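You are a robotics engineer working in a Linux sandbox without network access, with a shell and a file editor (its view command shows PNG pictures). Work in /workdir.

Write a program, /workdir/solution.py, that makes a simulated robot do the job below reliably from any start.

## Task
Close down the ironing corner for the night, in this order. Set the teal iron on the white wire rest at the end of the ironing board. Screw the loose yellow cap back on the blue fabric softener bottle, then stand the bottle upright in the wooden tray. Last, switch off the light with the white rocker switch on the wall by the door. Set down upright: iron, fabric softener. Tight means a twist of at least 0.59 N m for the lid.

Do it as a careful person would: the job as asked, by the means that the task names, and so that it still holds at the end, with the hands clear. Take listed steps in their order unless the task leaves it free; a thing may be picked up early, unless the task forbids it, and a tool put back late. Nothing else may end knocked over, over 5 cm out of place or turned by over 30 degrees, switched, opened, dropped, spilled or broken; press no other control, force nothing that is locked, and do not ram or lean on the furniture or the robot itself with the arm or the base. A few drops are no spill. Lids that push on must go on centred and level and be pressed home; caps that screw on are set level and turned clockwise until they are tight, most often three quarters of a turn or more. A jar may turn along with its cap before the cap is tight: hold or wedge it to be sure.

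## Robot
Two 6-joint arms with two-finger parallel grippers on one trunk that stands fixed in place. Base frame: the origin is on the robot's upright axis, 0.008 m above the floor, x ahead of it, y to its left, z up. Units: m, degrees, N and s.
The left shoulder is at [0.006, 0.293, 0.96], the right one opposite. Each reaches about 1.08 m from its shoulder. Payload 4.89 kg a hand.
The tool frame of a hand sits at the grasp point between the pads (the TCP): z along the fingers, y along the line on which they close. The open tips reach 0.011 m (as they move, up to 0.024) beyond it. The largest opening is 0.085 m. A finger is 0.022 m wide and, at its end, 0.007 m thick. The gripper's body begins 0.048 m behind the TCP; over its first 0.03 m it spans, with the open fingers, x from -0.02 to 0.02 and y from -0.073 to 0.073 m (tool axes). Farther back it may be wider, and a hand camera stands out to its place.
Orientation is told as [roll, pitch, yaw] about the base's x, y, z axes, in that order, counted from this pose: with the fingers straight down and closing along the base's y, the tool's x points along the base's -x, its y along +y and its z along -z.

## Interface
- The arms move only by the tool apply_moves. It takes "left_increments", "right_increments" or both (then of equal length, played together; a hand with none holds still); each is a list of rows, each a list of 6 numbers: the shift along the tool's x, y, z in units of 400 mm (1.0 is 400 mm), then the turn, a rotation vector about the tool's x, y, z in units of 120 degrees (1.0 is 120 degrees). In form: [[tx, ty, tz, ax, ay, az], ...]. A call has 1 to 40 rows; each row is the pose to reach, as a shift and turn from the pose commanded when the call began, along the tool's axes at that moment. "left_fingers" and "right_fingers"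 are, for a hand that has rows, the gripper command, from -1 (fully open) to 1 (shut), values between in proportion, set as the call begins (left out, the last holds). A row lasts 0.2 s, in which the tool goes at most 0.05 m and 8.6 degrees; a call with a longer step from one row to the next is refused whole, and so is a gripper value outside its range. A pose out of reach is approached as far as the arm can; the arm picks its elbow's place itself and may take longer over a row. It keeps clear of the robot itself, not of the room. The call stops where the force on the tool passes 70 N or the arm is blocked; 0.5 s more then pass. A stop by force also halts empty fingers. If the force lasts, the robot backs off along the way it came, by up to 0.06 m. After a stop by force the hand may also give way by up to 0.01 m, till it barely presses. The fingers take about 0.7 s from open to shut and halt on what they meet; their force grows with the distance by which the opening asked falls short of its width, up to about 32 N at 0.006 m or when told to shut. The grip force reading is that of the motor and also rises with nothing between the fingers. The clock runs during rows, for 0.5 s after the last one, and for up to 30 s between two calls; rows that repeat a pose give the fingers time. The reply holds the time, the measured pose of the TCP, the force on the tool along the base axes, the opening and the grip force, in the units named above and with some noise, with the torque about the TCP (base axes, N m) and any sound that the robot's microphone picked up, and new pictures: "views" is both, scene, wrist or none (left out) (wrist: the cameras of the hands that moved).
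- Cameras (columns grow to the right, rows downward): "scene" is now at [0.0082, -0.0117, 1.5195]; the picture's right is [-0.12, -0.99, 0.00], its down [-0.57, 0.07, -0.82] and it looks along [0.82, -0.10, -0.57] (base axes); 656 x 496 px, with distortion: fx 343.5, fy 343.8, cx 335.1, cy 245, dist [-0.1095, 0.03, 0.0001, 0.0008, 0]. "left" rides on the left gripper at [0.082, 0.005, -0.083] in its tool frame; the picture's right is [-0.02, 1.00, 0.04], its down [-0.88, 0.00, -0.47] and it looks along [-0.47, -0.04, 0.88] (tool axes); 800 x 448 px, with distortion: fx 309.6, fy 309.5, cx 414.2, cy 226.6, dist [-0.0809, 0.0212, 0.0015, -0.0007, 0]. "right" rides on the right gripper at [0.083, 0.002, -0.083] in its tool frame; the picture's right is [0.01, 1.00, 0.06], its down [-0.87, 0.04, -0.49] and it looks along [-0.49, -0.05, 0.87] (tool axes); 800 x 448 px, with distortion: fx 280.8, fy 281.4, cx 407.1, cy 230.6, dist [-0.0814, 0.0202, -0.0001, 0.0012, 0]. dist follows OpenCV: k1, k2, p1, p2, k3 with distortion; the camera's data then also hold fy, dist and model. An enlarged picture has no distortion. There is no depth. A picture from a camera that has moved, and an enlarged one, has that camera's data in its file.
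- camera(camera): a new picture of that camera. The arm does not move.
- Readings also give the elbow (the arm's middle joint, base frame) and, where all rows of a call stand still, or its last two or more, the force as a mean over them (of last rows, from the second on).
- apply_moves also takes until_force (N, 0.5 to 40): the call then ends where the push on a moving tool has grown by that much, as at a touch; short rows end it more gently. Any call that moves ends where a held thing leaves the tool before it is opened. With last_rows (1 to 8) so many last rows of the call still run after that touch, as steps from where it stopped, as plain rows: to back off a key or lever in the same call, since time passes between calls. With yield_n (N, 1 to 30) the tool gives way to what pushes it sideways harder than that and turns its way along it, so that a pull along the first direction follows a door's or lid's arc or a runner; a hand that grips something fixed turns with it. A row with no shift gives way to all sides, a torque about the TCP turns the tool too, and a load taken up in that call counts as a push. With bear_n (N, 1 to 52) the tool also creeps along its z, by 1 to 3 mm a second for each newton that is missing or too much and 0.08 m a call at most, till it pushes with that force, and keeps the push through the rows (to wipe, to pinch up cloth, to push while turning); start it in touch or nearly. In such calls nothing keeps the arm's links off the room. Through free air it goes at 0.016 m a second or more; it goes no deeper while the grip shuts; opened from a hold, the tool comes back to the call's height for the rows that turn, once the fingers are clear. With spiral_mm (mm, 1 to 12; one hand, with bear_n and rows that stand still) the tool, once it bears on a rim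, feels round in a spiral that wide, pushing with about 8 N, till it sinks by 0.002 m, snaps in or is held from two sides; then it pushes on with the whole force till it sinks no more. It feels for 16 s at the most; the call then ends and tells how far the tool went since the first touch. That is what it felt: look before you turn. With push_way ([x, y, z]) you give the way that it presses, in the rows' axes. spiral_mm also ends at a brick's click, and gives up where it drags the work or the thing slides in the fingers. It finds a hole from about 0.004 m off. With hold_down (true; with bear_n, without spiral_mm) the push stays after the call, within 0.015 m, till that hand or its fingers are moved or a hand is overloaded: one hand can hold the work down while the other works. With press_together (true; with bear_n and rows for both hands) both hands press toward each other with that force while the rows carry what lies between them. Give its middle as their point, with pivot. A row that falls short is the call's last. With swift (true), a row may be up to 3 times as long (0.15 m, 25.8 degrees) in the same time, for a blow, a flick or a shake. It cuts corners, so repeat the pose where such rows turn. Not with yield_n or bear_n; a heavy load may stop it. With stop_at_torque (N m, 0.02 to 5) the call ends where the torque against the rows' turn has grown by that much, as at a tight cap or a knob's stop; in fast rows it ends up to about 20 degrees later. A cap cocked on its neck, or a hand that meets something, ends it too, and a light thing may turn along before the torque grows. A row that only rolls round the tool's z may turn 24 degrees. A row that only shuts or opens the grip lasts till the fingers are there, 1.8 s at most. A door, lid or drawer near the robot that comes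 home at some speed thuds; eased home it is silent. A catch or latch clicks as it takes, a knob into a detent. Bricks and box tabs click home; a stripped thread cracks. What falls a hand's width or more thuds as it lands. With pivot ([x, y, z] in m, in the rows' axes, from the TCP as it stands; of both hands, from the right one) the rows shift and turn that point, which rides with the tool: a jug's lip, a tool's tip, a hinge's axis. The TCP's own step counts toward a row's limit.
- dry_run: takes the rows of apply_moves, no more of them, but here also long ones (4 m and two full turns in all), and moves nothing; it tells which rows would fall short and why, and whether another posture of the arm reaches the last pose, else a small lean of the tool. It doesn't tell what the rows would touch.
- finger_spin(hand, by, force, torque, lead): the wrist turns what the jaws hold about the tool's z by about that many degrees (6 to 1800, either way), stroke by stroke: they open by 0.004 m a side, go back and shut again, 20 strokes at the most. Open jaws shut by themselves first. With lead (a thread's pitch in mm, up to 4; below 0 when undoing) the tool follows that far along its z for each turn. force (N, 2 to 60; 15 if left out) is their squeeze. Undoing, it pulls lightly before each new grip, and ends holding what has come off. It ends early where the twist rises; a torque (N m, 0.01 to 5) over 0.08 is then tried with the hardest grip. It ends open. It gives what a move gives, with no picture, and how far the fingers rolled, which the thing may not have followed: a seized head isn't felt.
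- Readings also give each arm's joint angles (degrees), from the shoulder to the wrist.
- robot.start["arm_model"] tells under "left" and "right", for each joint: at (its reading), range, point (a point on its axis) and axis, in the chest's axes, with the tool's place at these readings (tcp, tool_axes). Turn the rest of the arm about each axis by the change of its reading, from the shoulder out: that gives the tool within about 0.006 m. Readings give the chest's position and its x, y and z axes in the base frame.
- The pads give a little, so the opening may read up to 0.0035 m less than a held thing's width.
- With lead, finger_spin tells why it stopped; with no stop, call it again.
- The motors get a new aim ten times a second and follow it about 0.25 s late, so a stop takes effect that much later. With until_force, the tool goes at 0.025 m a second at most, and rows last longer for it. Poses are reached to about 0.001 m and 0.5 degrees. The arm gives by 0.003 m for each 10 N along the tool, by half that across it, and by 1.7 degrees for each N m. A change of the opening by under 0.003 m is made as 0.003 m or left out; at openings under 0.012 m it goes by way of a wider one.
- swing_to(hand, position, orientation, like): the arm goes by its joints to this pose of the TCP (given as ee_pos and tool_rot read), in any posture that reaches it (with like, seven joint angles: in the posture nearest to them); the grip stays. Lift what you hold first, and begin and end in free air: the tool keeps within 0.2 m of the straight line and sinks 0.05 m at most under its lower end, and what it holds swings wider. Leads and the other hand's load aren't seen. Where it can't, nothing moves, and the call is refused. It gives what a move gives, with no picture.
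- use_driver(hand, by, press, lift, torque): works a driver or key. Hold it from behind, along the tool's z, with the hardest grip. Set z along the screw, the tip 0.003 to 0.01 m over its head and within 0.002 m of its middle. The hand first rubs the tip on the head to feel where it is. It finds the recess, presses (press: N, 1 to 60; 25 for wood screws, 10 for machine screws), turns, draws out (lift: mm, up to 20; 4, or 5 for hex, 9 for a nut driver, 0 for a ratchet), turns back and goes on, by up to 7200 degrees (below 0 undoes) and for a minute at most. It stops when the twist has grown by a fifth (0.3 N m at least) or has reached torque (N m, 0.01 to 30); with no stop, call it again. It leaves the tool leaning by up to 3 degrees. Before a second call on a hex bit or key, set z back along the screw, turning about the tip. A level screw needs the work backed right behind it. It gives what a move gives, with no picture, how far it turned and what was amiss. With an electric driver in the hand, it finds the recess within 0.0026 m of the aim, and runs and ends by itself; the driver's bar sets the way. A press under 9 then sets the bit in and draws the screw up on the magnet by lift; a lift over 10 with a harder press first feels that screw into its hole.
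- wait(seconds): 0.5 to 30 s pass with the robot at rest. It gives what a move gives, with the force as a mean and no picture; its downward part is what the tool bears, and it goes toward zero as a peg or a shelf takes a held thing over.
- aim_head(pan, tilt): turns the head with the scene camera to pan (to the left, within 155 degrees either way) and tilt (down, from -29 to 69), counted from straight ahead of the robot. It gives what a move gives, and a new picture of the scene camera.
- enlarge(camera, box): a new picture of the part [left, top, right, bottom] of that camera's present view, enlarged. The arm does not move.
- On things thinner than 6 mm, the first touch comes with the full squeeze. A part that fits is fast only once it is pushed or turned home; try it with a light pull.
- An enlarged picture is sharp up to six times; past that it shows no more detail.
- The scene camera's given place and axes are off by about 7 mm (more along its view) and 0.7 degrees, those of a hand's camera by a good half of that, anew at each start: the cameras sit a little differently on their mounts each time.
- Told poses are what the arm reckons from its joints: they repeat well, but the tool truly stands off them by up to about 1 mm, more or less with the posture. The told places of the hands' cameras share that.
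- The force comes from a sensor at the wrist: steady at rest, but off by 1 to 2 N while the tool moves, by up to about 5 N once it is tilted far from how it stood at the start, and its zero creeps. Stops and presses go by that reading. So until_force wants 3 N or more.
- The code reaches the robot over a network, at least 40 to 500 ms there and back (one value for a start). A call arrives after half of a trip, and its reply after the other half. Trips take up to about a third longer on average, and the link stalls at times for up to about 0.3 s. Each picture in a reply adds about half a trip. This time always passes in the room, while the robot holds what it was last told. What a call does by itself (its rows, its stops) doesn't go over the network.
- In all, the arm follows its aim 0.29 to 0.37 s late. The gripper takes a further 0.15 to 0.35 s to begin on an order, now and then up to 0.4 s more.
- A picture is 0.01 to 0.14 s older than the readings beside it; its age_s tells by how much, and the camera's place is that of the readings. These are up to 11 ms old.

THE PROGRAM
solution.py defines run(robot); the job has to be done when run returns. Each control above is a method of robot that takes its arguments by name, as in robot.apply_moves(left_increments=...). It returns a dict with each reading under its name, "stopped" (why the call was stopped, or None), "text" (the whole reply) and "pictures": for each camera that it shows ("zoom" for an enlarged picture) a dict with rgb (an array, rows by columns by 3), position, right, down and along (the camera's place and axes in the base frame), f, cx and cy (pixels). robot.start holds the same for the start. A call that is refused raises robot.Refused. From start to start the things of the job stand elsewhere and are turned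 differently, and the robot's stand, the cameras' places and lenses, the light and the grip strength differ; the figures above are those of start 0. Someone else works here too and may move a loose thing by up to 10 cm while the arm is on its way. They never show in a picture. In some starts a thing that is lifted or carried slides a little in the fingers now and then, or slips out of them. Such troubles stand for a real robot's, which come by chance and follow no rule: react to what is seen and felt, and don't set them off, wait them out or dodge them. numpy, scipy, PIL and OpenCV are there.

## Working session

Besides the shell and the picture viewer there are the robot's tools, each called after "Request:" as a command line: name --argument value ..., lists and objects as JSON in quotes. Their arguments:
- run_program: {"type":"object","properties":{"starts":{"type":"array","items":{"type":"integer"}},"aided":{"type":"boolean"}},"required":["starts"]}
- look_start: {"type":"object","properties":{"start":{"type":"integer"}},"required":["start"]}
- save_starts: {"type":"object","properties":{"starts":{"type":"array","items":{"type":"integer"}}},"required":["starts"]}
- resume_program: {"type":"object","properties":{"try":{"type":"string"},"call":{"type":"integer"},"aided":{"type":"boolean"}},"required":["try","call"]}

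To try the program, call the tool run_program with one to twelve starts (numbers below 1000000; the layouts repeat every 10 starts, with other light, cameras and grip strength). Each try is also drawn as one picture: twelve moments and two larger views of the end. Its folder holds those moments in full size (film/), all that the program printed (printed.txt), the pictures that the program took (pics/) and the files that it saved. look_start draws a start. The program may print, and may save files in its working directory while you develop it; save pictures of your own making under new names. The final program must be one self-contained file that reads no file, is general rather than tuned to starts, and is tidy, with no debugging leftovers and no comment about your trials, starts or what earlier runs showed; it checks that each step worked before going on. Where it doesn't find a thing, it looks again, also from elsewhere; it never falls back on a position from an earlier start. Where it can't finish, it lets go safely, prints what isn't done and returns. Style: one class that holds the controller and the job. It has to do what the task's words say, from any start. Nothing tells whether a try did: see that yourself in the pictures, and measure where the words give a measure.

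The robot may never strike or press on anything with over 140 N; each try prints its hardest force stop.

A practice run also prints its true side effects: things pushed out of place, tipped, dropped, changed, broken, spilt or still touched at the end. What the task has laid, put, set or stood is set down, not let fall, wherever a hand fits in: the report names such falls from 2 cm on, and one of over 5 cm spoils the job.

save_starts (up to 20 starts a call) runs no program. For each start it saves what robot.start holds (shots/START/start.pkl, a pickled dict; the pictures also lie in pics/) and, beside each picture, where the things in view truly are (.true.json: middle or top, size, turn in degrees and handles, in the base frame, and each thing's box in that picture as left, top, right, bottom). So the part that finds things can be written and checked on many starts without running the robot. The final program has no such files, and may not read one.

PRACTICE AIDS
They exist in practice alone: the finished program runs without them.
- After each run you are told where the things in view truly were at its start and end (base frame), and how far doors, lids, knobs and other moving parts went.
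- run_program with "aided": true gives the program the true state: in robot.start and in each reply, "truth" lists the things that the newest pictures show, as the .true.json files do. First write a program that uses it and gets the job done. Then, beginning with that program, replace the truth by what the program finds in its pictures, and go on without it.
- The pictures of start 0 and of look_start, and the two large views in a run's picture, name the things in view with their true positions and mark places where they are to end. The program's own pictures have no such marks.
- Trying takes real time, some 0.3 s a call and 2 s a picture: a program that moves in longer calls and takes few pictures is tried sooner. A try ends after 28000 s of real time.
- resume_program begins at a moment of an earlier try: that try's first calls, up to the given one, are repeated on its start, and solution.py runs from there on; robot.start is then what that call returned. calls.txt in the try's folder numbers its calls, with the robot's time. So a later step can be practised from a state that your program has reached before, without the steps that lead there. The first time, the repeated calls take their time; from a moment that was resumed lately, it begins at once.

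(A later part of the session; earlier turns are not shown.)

View /workdir/v/m0.png

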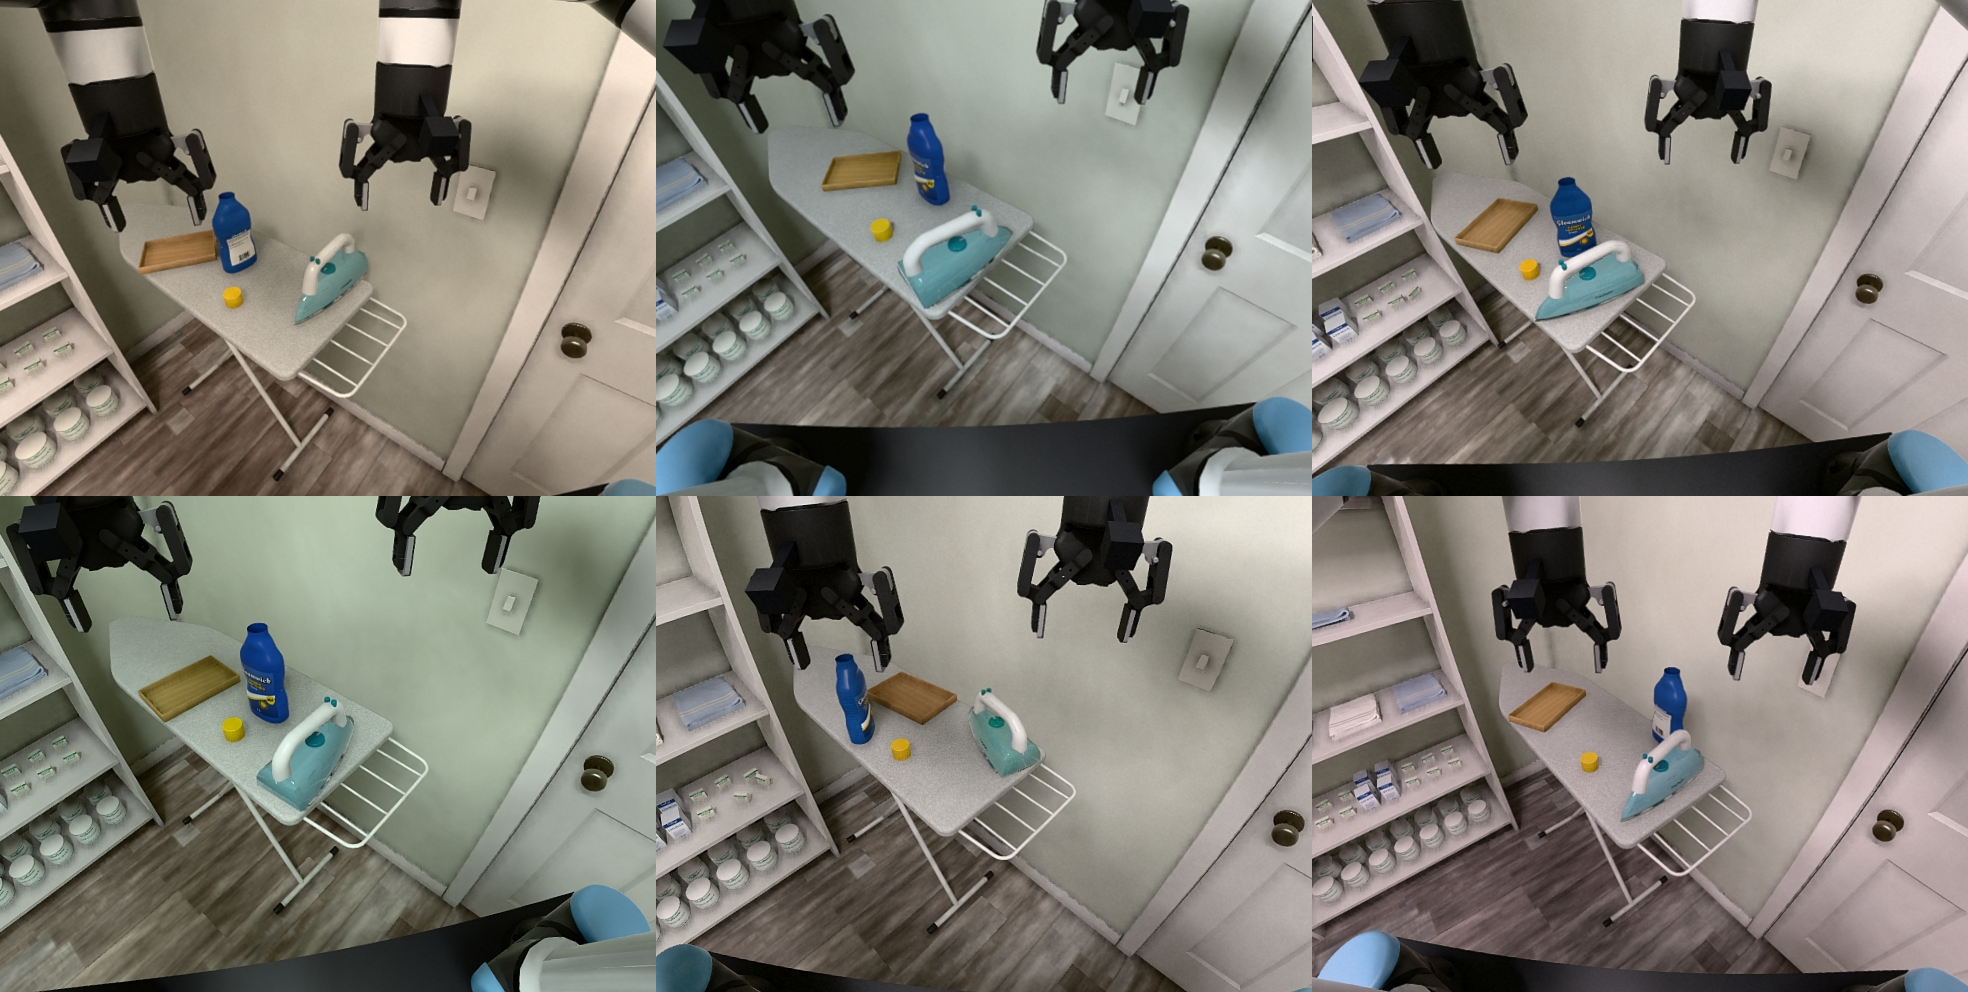

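View /workdir/v/m1.png

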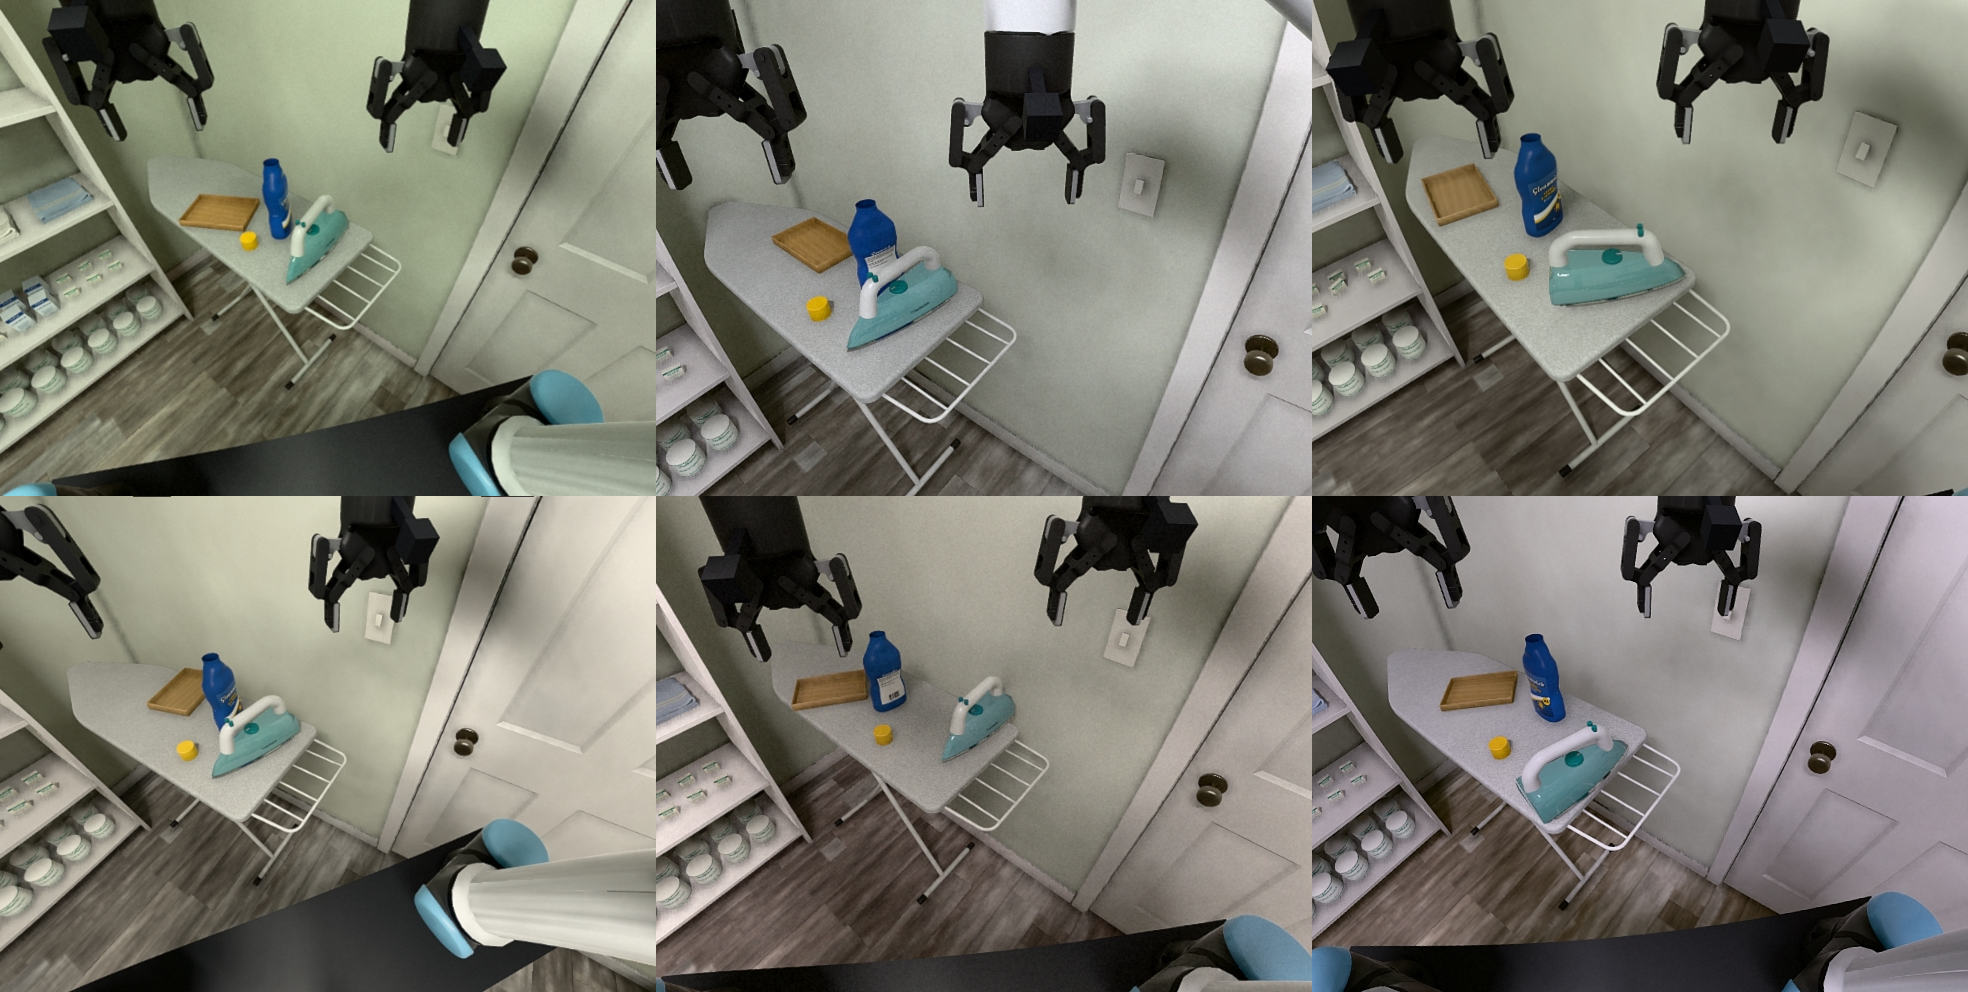

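```bash
cd /workdir; mkdir -p dev; cat > dev/base0.py <<'E'
import numpy as np, cv2, pickle, json
from scipy.spatial.transform import Rotation as Rot
R0=np.diag([-1.,1.,-1.])
def rot(rpy): return Rot.from_euler('xyz',rpy,degrees=True).as_matrix()@R0
def rpy(R): return Rot.from_matrix(R@R0).as_euler('xyz',degrees=True)
def project(pic,P):
    P=np.atleast_2d(P)-pic['position']
    x=P@pic['right'];y=P@pic['down'];z=P@pic['along']
    x=x/z;y=y/z
    d=pic.get('dist')
    if d is not None:
        r2=x*x+y*y;k=1+d[0]*r2+d[1]*r2*r2+d[4]*r2**3
        x,y=x*k+2*d[2]*x*y+d[3]*(r2+2*x*x),y*k+d[2]*(r2+2*y*y)+2*d[3]*x*y
    return np.c_[x*pic['f']+pic['cx'],y*pic.get('fy',pic['f'])+pic['cy']]
class B:
    def __init__(s,robot):
        s.r=robot;s.s=robot.start;s.pics=[];s.T={}
        s.note(s.s)
    def note(s,r):
        t=r.get('truth')
        if t:
            for x in (t['things'] if isinstance(t,dict) else t): s.T[x['name']]=x
    def call(s,n,**k):
        r=getattr(s.r,n)(**k)
        if 'left_ee_pos' in r: s.s=r
        s.note(r)
        return r
    def pose(s,h): return np.array(s.s[h+'_ee_pos']),rot(s.s[h+'_tool_rot'])
    def move(s,h,p,R=None,step=0.04,turn=8,**k):
        while True:
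            p0,Q=s.pose(h)
            if R is None:R=Q
            d=Q.T@(np.array(p)-p0);w=Rot.from_matrix(Q.T@R).as_rotvec(degrees=True)
            n=int(max(1,np.ceil(np.linalg.norm(d)/step),np.ceil(np.linalg.norm(w)/turn)))
            rows=[list(map(float,np.r_[d/0.4,w/120]*i/n)) for i in range(1,min(n,40)+1)]
            r=s.call('apply_moves',**{h+'_increments':rows},**k)
            if r['stopped']: print('STOP',r['stopped'])
            if n<=40 or r['stopped']: return r
    def grip(s,h,v,n=5):
        return s.call('apply_moves',**{h+'_increments':[[0]*6]*n,h+'_fingers':v})
    def keep(s,p,tag):
        p=dict(p);p['tag']=tag;p['state']={k:v for k,v in s.s.items() if k not in('pictures','text','truth')};s.pics.append(p);return p
    def cam(s,c,tag=''):
        return s.keep(s.call('camera',camera=c)['pictures'][c],c+':'+tag)
    def zoom(s,c,pic,P,rad,tag=''):
        uv=project(pic,P)[0];h=rad*pic['f']/((np.array(P)-pic['position'])@pic['along'])
        H,W=pic['rgb'].shape[:2]
        box=[int(max(0,uv[0]-h)),int(max(0,uv[1]-h)),int(min(W,uv[0]+h)),int(min(H,uv[1]+h))]
        r=s.call('enlarge',camera=c,box=box)
        return s.keep(r['pictures']['zoom'],c+'zoom:'+tag)
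    def save(s):
        pickle.dump((s.pics,s.T),open('pics.pkl','wb'))
E
cat dev/base0.py > solution.py; cat >> solution.py <<'E'
def run(robot):
    b=B(robot)
    print(robot.start['truth'])
    print([a for a in dir(robot) if not a.startswith('_')])
    r=b.move('left',[0.3,0.45,1.4]);print(r['text'])
    b.move('right',[0.3,-0.2,1.5])
    sc=b.cam('scene')
    T=b.T
    print(T.keys())
    z=b.zoom('scene',sc,T['iron']['centre'],0.17,'iron');print({k:(v if k!='rgb' else v.shape) for k,v in z.items() if k!='state'})
    b.zoom('scene',sc,T['fabric softener']['centre'],0.15,'bottle')
    b.zoom('scene',sc,T['laundry light switch']['centre'],0.08,'sw')
    b.zoom('scene',sc,T['ironing board iron rest']['top'],0.2,'rest')
    b.zoom('scene',sc,T['guest amenity tray']['top'],0.15,'tray')
    b.zoom('scene',sc,[0.6,0.27,0.89],0.1,'cap')
    for pan,tilt in [(50,30),(-50,30),(0,0),(100,30),(-100,30)]:
        r=b.call('aim_head',pan=pan,tilt=tilt);b.keep(r['pictures']['scene'],'scene:pan')
    print(r['text'])
    print(robot.dry_run(left_increments=[[-2,0,0,0,0,0]]))
    b.save()
E
```

```text
(no output)
```

Request:
run_program --starts '[1]' --aided true

```text
start 1: the program ran to its end; ended at 21 s after 15 calls; force stops 0; side effects: none; picture: runs/002_start1/film.png
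truly, at the start (base frame, m): iron middle [0.498, 0.057, 0.959], turned 125.0 degrees; ironing board iron rest top [0.457, -0.053, 0.864], turned 50.0 degrees; fabric softener middle [0.747, 0.155, 1.015], turned -140.0 degrees; guest amenity tray top [0.871, 0.388, 0.889], turned -87.0 degrees; laundry light switch middle [0.654, -0.28, 1.205], turned to 12.0 degrees (shut -12.0, open 12.0); iron heat dial middle [0.489, 0.069, 0.962], turned to 0.0 degrees (shut 0.0, open 270.0)
truly, at the end (base frame, m): iron middle [0.498, 0.057, 0.959], turned 125.0 degrees; ironing board iron rest top [0.457, -0.053, 0.864], turned 50.0 degrees; fabric softener middle [0.747, 0.155, 1.015], turned -140.0 degrees; guest amenity tray top [0.871, 0.388, 0.889], turned -87.0 degrees; laundry light switch middle [0.654, -0.28, 1.205], turned to 12.0 degrees (shut -12.0, open 12.0)
truly, parts that move: laundry light switch turns from -12 (shut) to 12 (open) degrees: 12 at the start, 12 to 12 on the way, 12 at the end; iron heat dial turns from 0 (shut) to 270 (open) degrees: 0 at the start, 0 to 0 on the way, 0 at the end
 1.3828]
left joints allow a turn about the tool's z of: [130.0, -210.0]
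chest position: [0.0001, -0.0002, 0.96]
chest axes: [[1.0, 0.0, 0.0], [0.0, 1.0, 0.0001], [0.0, -0.0001, 1.0]]
head pan, tilt: [-1.8, 48.6]
dict_keys(['iron', 'ironing board iron rest', 'fabric softener', 'guest amenity tray', 'laundry light switch', 'iron heat dial'])
{'position': array([-0.0023, -0.0027,  1.4979]), 'right': array([-0.032 , -0.9995,  0.    ]), 'down': array([-0.75 ,  0.024, -0.661]), 'along': array([ 0.6606, -0.0212, -0.7504]), 'f': 1051.5, 'cx': 442.4, 'cy': 279.6, 'age_s': 0.022, 'rgb': (502, 656, 3), 'tag': 'scenezoom:iron'}
time_s: 20.5
left_ee_pos: [0.3003, 0.45, 1.3993]
left_tool_rot: [0.0, 0.0, 0.1]
left_ft_force: [-0.1, 0.1, -0.6]
left_wrist_torque: [0.03, -0.03, -0.02]
left_grip_width: 0.0853
left_finger_force: 0.1
left_joint angles: [-40.8, -22.6, 0.0, 65.1, 42.5, 90.0, -40.7]
left_elbow: [-0.0589, 0.308, 1.3521]
right_ee_pos: [0.3004, -0.2002, 1.4999]
right_tool_rot: [0.0, 0.0, 0.0]
right_ft_force: [1.0, -0.5, -1.4]
right_wrist_torque: [0.07, 0.13, -0.02]
right_grip_width: 0.0853
right_finger_force: 0.0
right_joint angles: [18.1, 5.3, 0.0, 18.4, 23.7, 90.0, 18.1]
right_elbow: [0.0951, -0.4009, 1.3831]
chest position: [0.0001, -0.0001, 0.96]
chest axes: [[1.0, 0.0, 0.0], [0.0, 1.0, 0.0], [0.0, 0.0, 1.0]]
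head pan, tilt: [-100.0, 29.9]
{'stopped': None, 'text': 'left hand would fall short: row 1 (row 1: joint 3 at its end (1 is at the shoulder); short by 0.471 m and 0.0 degrees; no clear posture reaches the last pose from here)', 'left hand would fall short': 'row 1 (row 1: joint 3 at its end (1 is at the shoulder); short by 0.471 m and 0.0 degrees; no clear posture reaches the last pose from here)', 'truth': [{'name': 'iron', 'centre': [0.498, 0.057, 0.959], 'size': [0.28, 0.115, 0.151], 'yaw': 125.0, 'tilt': 0, 'foot_top_z': [0.883, 1.035], 'handles': [[0.492, 0.065, 1.012]]}, {'name': 'ironing board iron rest', 'top': [0.457, -0.053, 0.864], 'size': [0.1, 0.24], 'yaw': 50.0}, {'name': 'fabric softener', 'centre': [0.747, 0.155, 1.015], 'size': [0.112, 0.066, 0.263], 'yaw': -140.0, 'tilt': 0, 'foot_top_z': [0.883, 1.146]}, {'name': 'guest amenity tray', 'top': [0.871, 0.388, 0.889], 'size': [0.21, 0.135], 'yaw': -87.0}, {'name': 'laundry light switch', 'centre': [0.654, -0.28, 1.205], 'handles': [[0.651, -0.277, 1.206]], 'moves': 'turns', 'axis': [0.65, 0.76, 0.0], 'pivot': [0.656, -0.282, 1.204], 'now': 12.0, 'shut_open': [-12.0, 12.0]}], 'pictures': {}}
```

```bash
cd /workdir; ls -R runs/002_start1 | head -60; cat runs/002_start1/calls.txt | cut -c1-200; head -c 2500 runs/002_start1/printed.txt; cat > dev/mont.py <<'E'
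import cv2,numpy as np,sys
def mont(ims,cols=3,w=656,h=496):
    out=[]
    for im in ims:
        if isinstance(im,str): im=cv2.imread(im)
        if im.ndim==2: im=cv2.cvtColor(im,cv2.COLOR_GRAY2BGR)
        s=min(w/im.shape[1],h/im.shape[0]);im=cv2.resize(im,(int(im.shape[1]*s),int(im.shape[0]*s)),interpolation=cv2.INTER_AREA if s<1 else cv2.INTER_LINEAR)
        c=np.zeros((h,w,3),np.uint8);c[:im.shape[0],:im.shape[1]]=im;out.append(c)
    while len(out)%cols: out.append(np.zeros((h,w,3),np.uint8))
    return np.vstack([np.hstack(out[i:i+cols]) for i in range(0,len(out),cols)])
if __name__=='__main__':
    o,cols,w,h=sys.argv[1],*map(int,sys.argv[2:5])
    cv2.imwrite(o,mont(sys.argv[5:],cols,w,h))
E
python3 dev/mont.py v/a.png 3 656 560 runs/002_start1/pics/*zoom*.png; python3 dev/mont.py v/b.png 3 656 496 runs/002_start1/pics/*scene*.png; df -h /workdir
```

```text
runs/002_start1:
calls.txt
film
film.png
pics
pics.pkl
printed.txt
solution.py

runs/002_start1/film:
00_0s.png
01_5s.png
02_5s.png
03_9s.png
04_12s.png
05_12s.png
06_14s.png
07_14s.png
08_17s.png
09_21s.png
10_21s.png
11_21s.png

runs/002_start1/pics:
000_left.json
000_left.png
000_right.json
000_right.png
000_scene.json
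000_scene.png
003_scene.json
003_scene.png
004_zoom.json
004_zoom.png
005_zoom.json
005_zoom.png
006_zoom.json
006_zoom.png
007_zoom.json
007_zoom.png
008_zoom.json
008_zoom.png
009_zoom.json
009_zoom.png
010_scene.json
010_scene.png
011_scene.json
011_scene.png
012_scene.json
012_scene.png
013_scene.json
013_scene.png
014_scene.json
014_scene.png
1 2.2 s apply_moves
2 4.4 s apply_moves
3 4.6 s camera
4 5.1 s enlarge
5 5.6 s enlarge
6 6.0 s enlarge
7 6.5 s enlarge
8 6.9 s enlarge
9 7.4 s enlarge
10 9.4 s aim_head
11 12.0 s aim_head
12 14.1 s aim_head
13 16.7 s aim_head
14 20.5 s aim_head
15 20.9 s dry_run
[{'name': 'iron', 'centre': [0.498, 0.057, 0.959], 'size': [0.28, 0.115, 0.151], 'yaw': 125.0, 'tilt': 0, 'foot_top_z': [0.883, 1.035], 'handles': [[0.492, 0.065, 1.012]]}, {'name': 'ironing board iron rest', 'top': [0.457, -0.053, 0.864], 'size': [0.1, 0.24], 'yaw': 50.0}, {'name': 'fabric softener', 'centre': [0.747, 0.155, 1.015], 'size': [0.112, 0.066, 0.263], 'yaw': -140.0, 'tilt': 0, 'foot_top_z': [0.883, 1.146]}, {'name': 'guest amenity tray', 'top': [0.871, 0.388, 0.889], 'size': [0.21, 0.135], 'yaw': -87.0}, {'name': 'laundry light switch', 'centre': [0.654, -0.28, 1.205], 'handles': [[0.651, -0.277, 1.206]], 'moves': 'turns', 'axis': [0.65, 0.76, 0.0], 'pivot': [0.656, -0.282, 1.204], 'now': 12.0, 'shut_open': [-12.0, 12.0]}, {'name': 'iron heat dial', 'centre': [0.489, 0.069, 0.962], 'handles': [[0.489, 0.069, 0.963]], 'moves': 'turns', 'axis': [0.0, 0.0, -1.0], 'pivot': [0.489, 0.069, 0.957], 'now': 0.0, 'shut_open': [0.0, 270.0]}]
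['Refused', 'start']
time_s: 2.2
left_ee_pos: [0.3, 0.4496, 1.3995]
left_tool_rot: [-0.2, -0.2, 0.0]
left_ft_force: [0.0, 0.0, -0.5]
left_wrist_torque: [0.01, -0.01, 0.0]
left_grip_width: 0.0853
left_finger_force: 0.0
left_joint angles: [-41.0, -22.7, 0.0, 65.1, 42.4, 89.7, -41.0]
left_elbow: [-0.0589, 0.3069, 1.352]
right_ee_pos: [0.3632, -0.1359, 1.3403]
right_tool_rot: [0.0, 0.0, 0.0]
right_ft_force: [0.6, -0.1, 0.0]
right_wrist_torque: [0.02, 0.07, 0.0]
right_grip_width: 0.0853
right_finger_force: 0.0
right_joint angles: [24.3, -5.9, 0.0, 65.3, 59.4, 90.0, 24.3]
right_elbow: [0.0171, -0.4319, 1.3828]
left joints allow a turn about the tool's z of: [130.0, -210.0]
chest position: [0.0001, -0.0002, 0.96]
chest axes: [[1.0, 0.0, 0.0], [0.0, 1.0, 0.0001], [0.0, -0.0001, 1.0]]
head pan, tilt: [-1.8, 48.6]
dict_keys(['iron', 'ironing board iron rest', 'fabric softener', 'guest amenity tray', 'laundry light switch', 'iron heat dial'])
{'position': array([-0.0023, -0.0027,  1.4979]), 'right': array([-0.032 , -0.9995,  0.    ]), 'down': array([-0.75 ,  0.024, -0.661]), 'along': array([ 0.6606, -0.0212, -0.7504]), 'f': 1051.5, 'cx': 442.4, 'cy': 279.6, 'age_s': 0.022, 'rgb': (502, 656, 3), 'tag': 'scenezoom:iron'}
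time_s: 20.5
left_ee_pos: [0.3003, 0.45, 1.3993]
left_tool_rot: [0.0, 0.0, 0.1]
left_ft_force: [-0.1, 0.1, -0.6]
left_wrist_torque: [0.03, -0.03, -0.02]
left_grip_width: 0.0853
left_finger_force: 0.1
left_joint angles: [-40.8, -22.6, 0.0, 65.1, 42.5, 90.0, -40.7]
left_elbow: [-0.0589, 0.308, 1.3521]
right_ee_pos:Filesystem      Size  Used Avail Use% Mounted on
/dev/vda        252G  1.5G   80G   2% /
```

View /workdir/v/a.png

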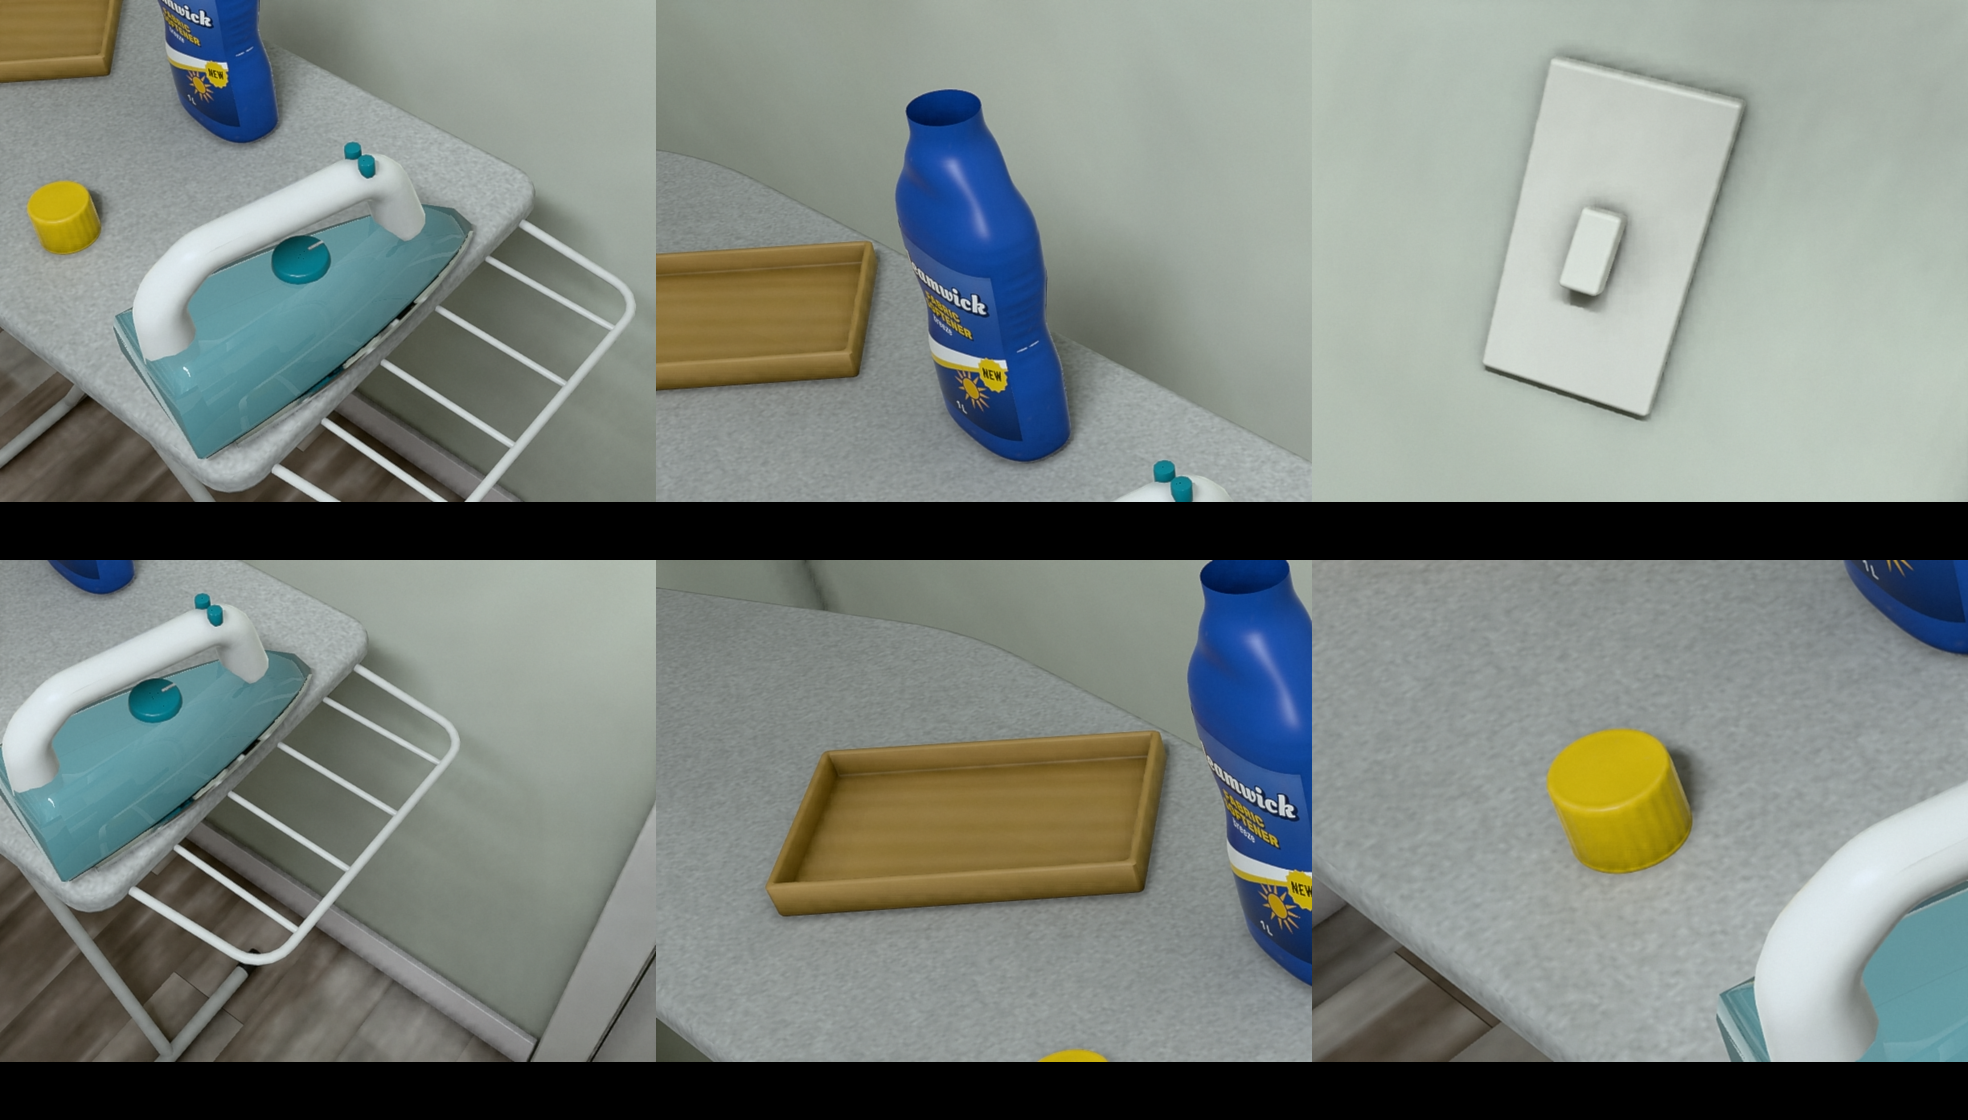

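View /workdir/v/b.png

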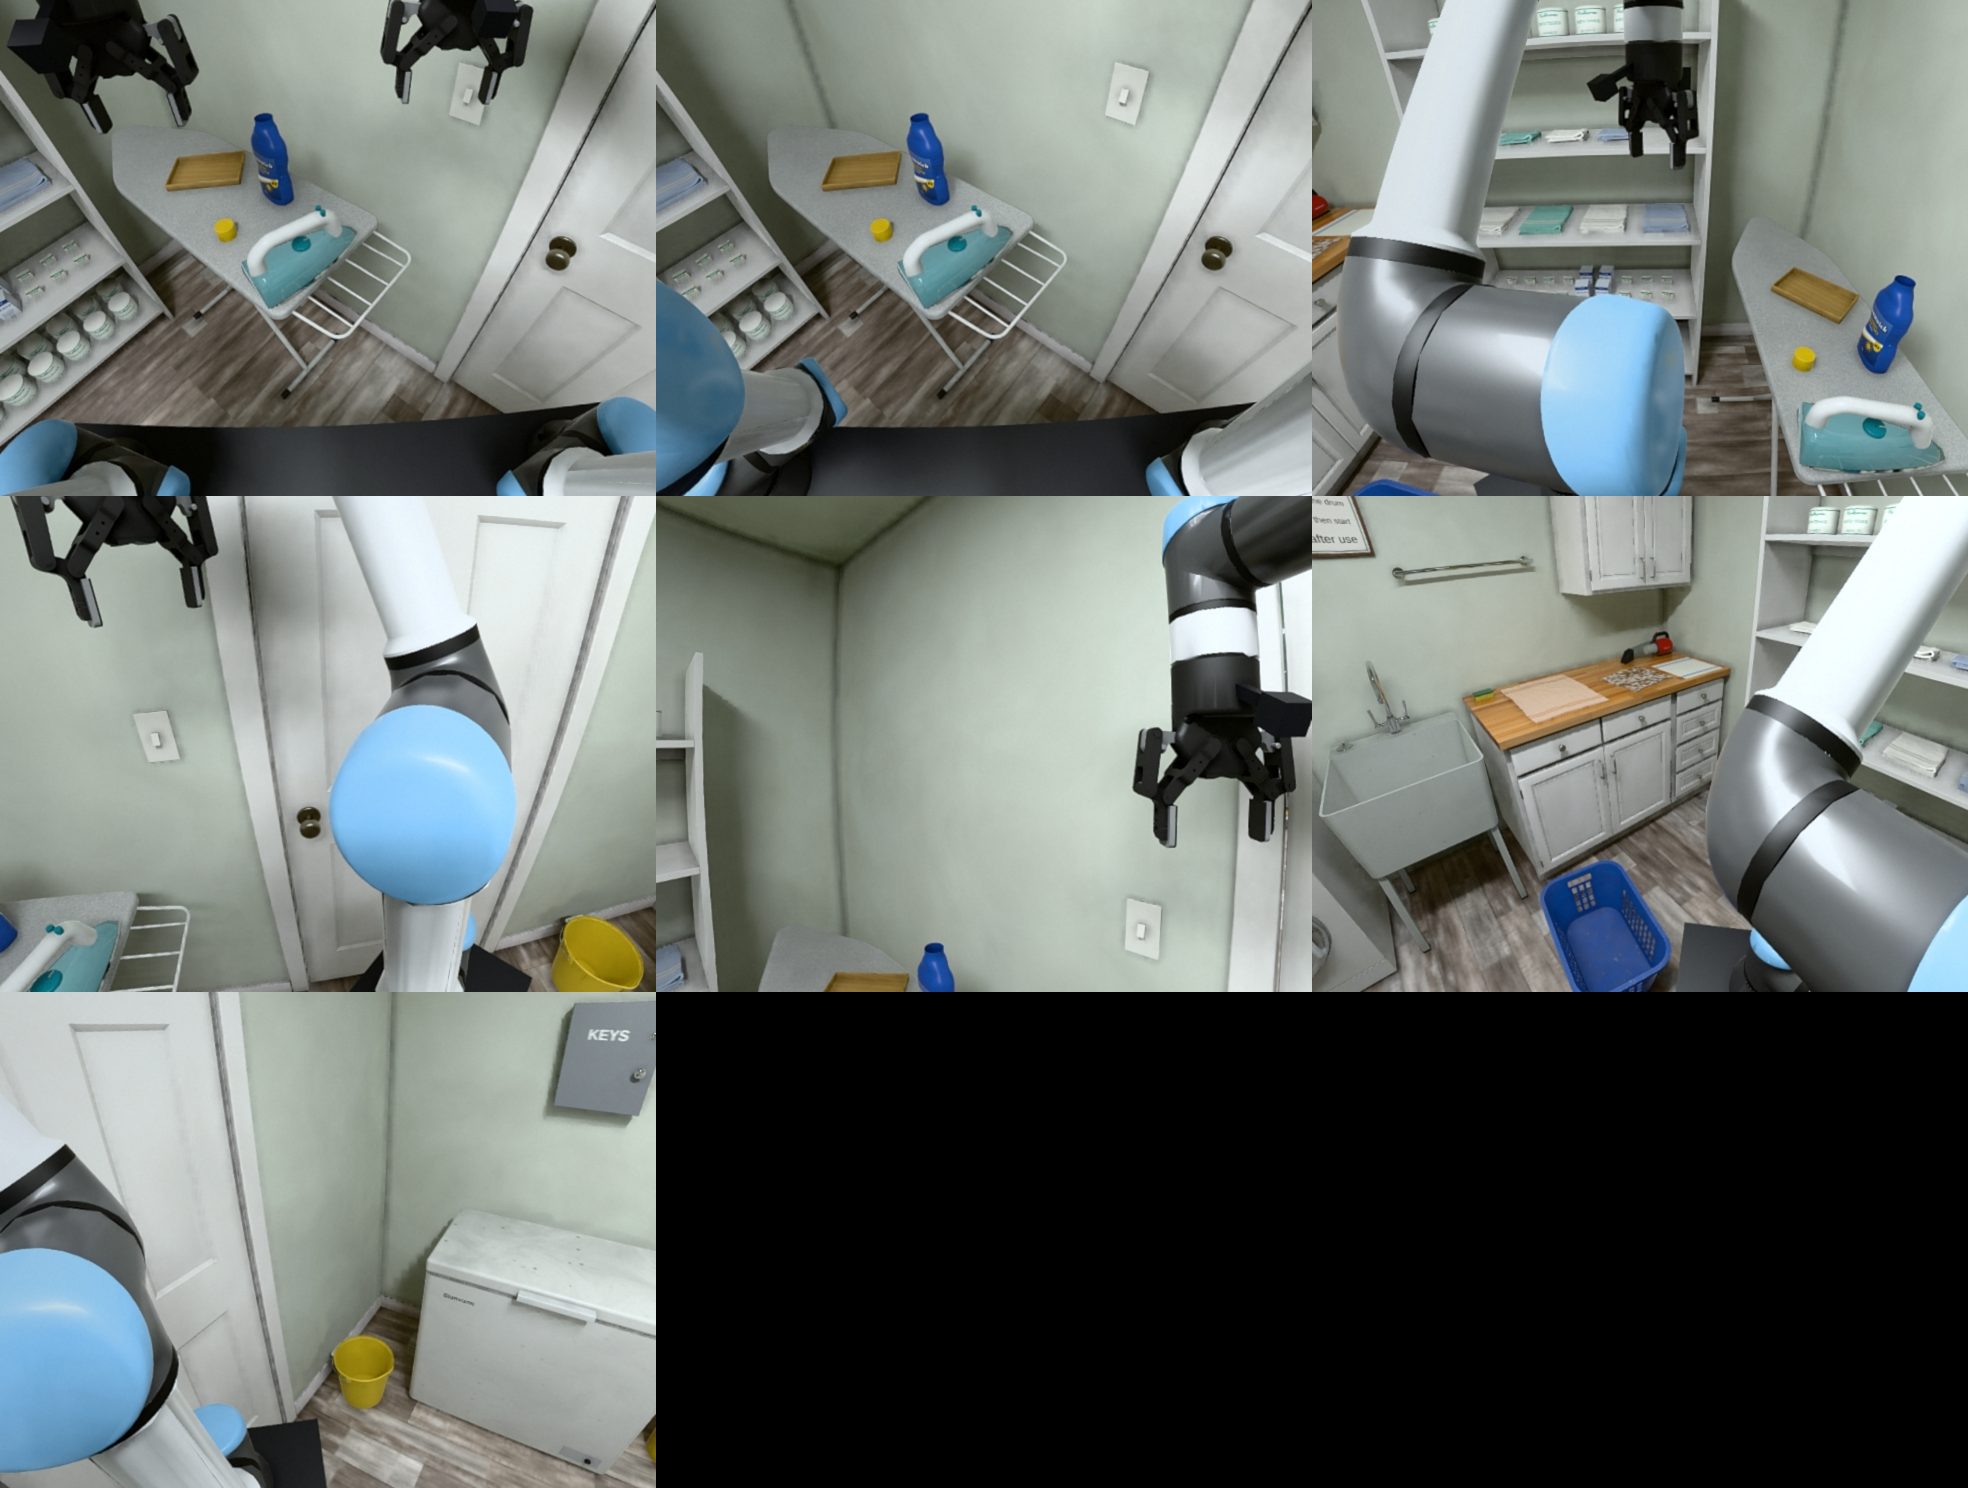

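```bash
cd /workdir; cat > dev/util.py <<'E'
import sys; sys.path.insert(0,'/workdir/dev')
from base0 import *
from mont import mont
def load(s):
    d=pickle.load(open(f'/workdir/shots/{s}/start.pkl','rb'))
    T={}
    for c in ['scene','left','right']:
        for t in json.load(open(f'/workdir/shots/{s%10}/pics/000_{c}.true.json'))['things']:
            T.setdefault(t['name'],t)
    return d,T
def rays(pic,uv):
    uv=np.atleast_2d(uv).astype(float)
    K=np.array([[pic['f'],0,pic['cx']],[0,pic.get('fy',pic['f']),pic['cy']],[0,0,1]])
    n=cv2.undistortPointsIter(uv[:,None],K,np.array(pic.get('dist',np.zeros(5))),None,None,(3,30,1e-9))[:,0]
    return n[:,:1]*pic['right']+n[:,1:]*pic['down']+pic['along']
def onz(pic,uv,z):
    d=rays(pic,uv);return pic['position']+d*((z-pic['position'][2])/d[:,2])[:,None]
def frame(T):
    r=T['ironing board iron rest'];a=np.radians(r['yaw'])
    return np.array(r['top']),np.array([[np.cos(a),-np.sin(a),0],[np.sin(a),np.cos(a),0],[0,0,1]])
def ortho(pic,o,A,xr,yr,z,res=0.002):
    X,Y=np.meshgrid(np.arange(*xr,res),np.arange(yr[1],yr[0],-res))
    P=np.c_[X.ravel(),Y.ravel(),np.full(X.size,z)]@A.T+o
    uv=project(pic,P).reshape(*X.shape,2).astype(np.float32)
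    return cv2.remap(pic['rgb'],uv,None,cv2.INTER_LINEAR)
E
python3 - <<'E'
import sys; sys.path.insert(0,'dev')
from util import *
np.set_printoptions(precision=3,suppress=True,linewidth=200)
ims=[]
for s in range(10):
    d,T=load(s);o,A=frame(T);yaw=T['ironing board iron rest']['yaw']
    f=lambda p:((np.array(p)-o)@A)
    pic=d['pictures']['scene']
    hsv=cv2.cvtColor(pic['rgb'],cv2.COLOR_RGB2HSV)
    m=((hsv[...,0]>18)&(hsv[...,0]<35)&(hsv[...,1]>190)&(hsv[...,2]>90)).astype(np.uint8)
    n,l,st,c=cv2.connectedComponentsWithStats(m);k=1+np.argmax(st[1:,4])
    cap=onz(pic,c[k],o[2]+0.019+0.018)[0]
    print(s,'yaw',yaw,'robot',f([0,0,0]),'iron',f(T['iron']['centre'])[:2],(T['iron']['yaw']-yaw+180)%360-180,'bot',f(T['fabric softener']['centre'])[:2],(T['fabric softener']['yaw']-yaw+90)%180-90,'tray',f(T['guest amenity tray']['top'])[:2],(T['guest amenity tray']['yaw']-yaw+90)%180-90,'sw',f(T['laundry light switch']['centre']),'cap',f(cap)[:2],cap[:2])
    ims.append(ortho(pic,o,A,(-0.2,1.4),(-0.35,0.35),0.019)[...,::-1])
cv2.imwrite('v/a.png',mont(ims,2,800,350))
d,T=load(0);o,A=frame(T);pic=d['pictures']['scene']
print((onz(pic,[[157,413],[20,490],[443,474],[190,318],[458,483]],-0.008)-o)@A)
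d,T=load(1);o,A=frame(T);pic=d['pictures']['scene']
print((onz(pic,[[173,317],[30,415],[434,377],[447,383]],-0.008)-o)@A)
E
```

```text
0 yaw 46.0 robot [-0.272  0.477 -0.853] iron [ 0.161 -0.075] -86.0 bot [ 0.453 -0.023] 83.0 tray [0.661 0.058] 54.0 sw [-0.122 -0.233  0.34 ] cap [0.342 0.098] [0.699 0.178]
1 yaw 50.0 robot [-0.253  0.384 -0.864] iron [0.111 0.039] 75.0 bot [ 0.346 -0.088] -10.0 tray [ 0.604 -0.034] 43.0 sw [-0.047 -0.297  0.341] cap [0.348 0.105] [0.601 0.281]
2 yaw 48.0 robot [-0.28   0.368 -0.861] iron [0.159 0.058] -105.0 bot [ 0.309 -0.053] 57.0 tray [0.612 0.038] -66.0 sw [-0.12 -0.38  0.34] cap [0.346 0.097] [0.62  0.283]
3 yaw 39.0 robot [-0.231  0.435 -0.866] iron [0.132 0.027] 95.0 bot [ 0.334 -0.01 ] 3.0 tray [0.575 0.065] 86.0 sw [-0.071 -0.298  0.34 ] cap [0.329 0.101] [0.645 0.092]
4 yaw 50.0 robot [-0.303  0.452 -0.853] iron [ 0.203 -0.108] 164.0 bot [0.492 0.126] -43.0 tray [ 0.535 -0.08 ] 8.0 sw [-0.179 -0.299  0.34 ] cap [0.351 0.1  ] [0.69  0.275]
5 yaw 43.0 robot [-0.267  0.421 -0.856] iron [0.153 0.016] -79.0 bot [ 0.29  -0.154] -5.0 tray [0.695 0.043] -64.0 sw [-0.024 -0.297  0.34 ] cap [0.327 0.107] [0.648 0.175]
6 yaw 39.0 robot [-0.262  0.445 -0.87 ] iron [0.171 0.006] -76.0 bot [ 0.316 -0.013] -55.0 tray [0.542 0.067] 30.0 sw [-0.036 -0.298  0.34 ] cap [0.322 0.113] [0.663 0.11 ]
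7 yaw 51.0 robot [-0.407  0.412 -0.863] iron [ 0.183 -0.005] -92.0 bot [ 0.295 -0.056] 79.0 tray [ 0.607 -0.063] -1.0 sw [-0.215 -0.297  0.34 ] cap [0.308 0.112] [0.683 0.367]
8 yaw 41.0 robot [-0.299  0.355 -0.86 ] iron [ 0.165 -0.044] 52.0 bot [ 0.44  -0.041] -73.0 tray [0.721 0.061] -11.0 sw [-0.123 -0.33   0.341] cap [0.335 0.098] [0.648 0.221]
9 yaw 40.0 robot [-0.251  0.373 -0.865] iron [ 0.187 -0.006] -101.0 bot [ 0.32  -0.065] -74.0 tray [ 0.58  -0.104] -76.0 sw [-0.044 -0.298  0.34 ] cap [0.339 0.112] [0.619 0.18 ]
[[ 0.886  0.322 -0.861]
 [ 1.025  0.862 -0.861]
 [-0.291 -0.248 -0.861]
 [ 1.287 -0.142 -0.861]
 [-0.355 -0.251 -0.861]]
[[ 0.99   0.258 -0.872]
 [ 1.086  1.012 -0.872]
 [-0.206 -0.304 -0.872]
 [-0.268 -0.315 -0.872]]
```

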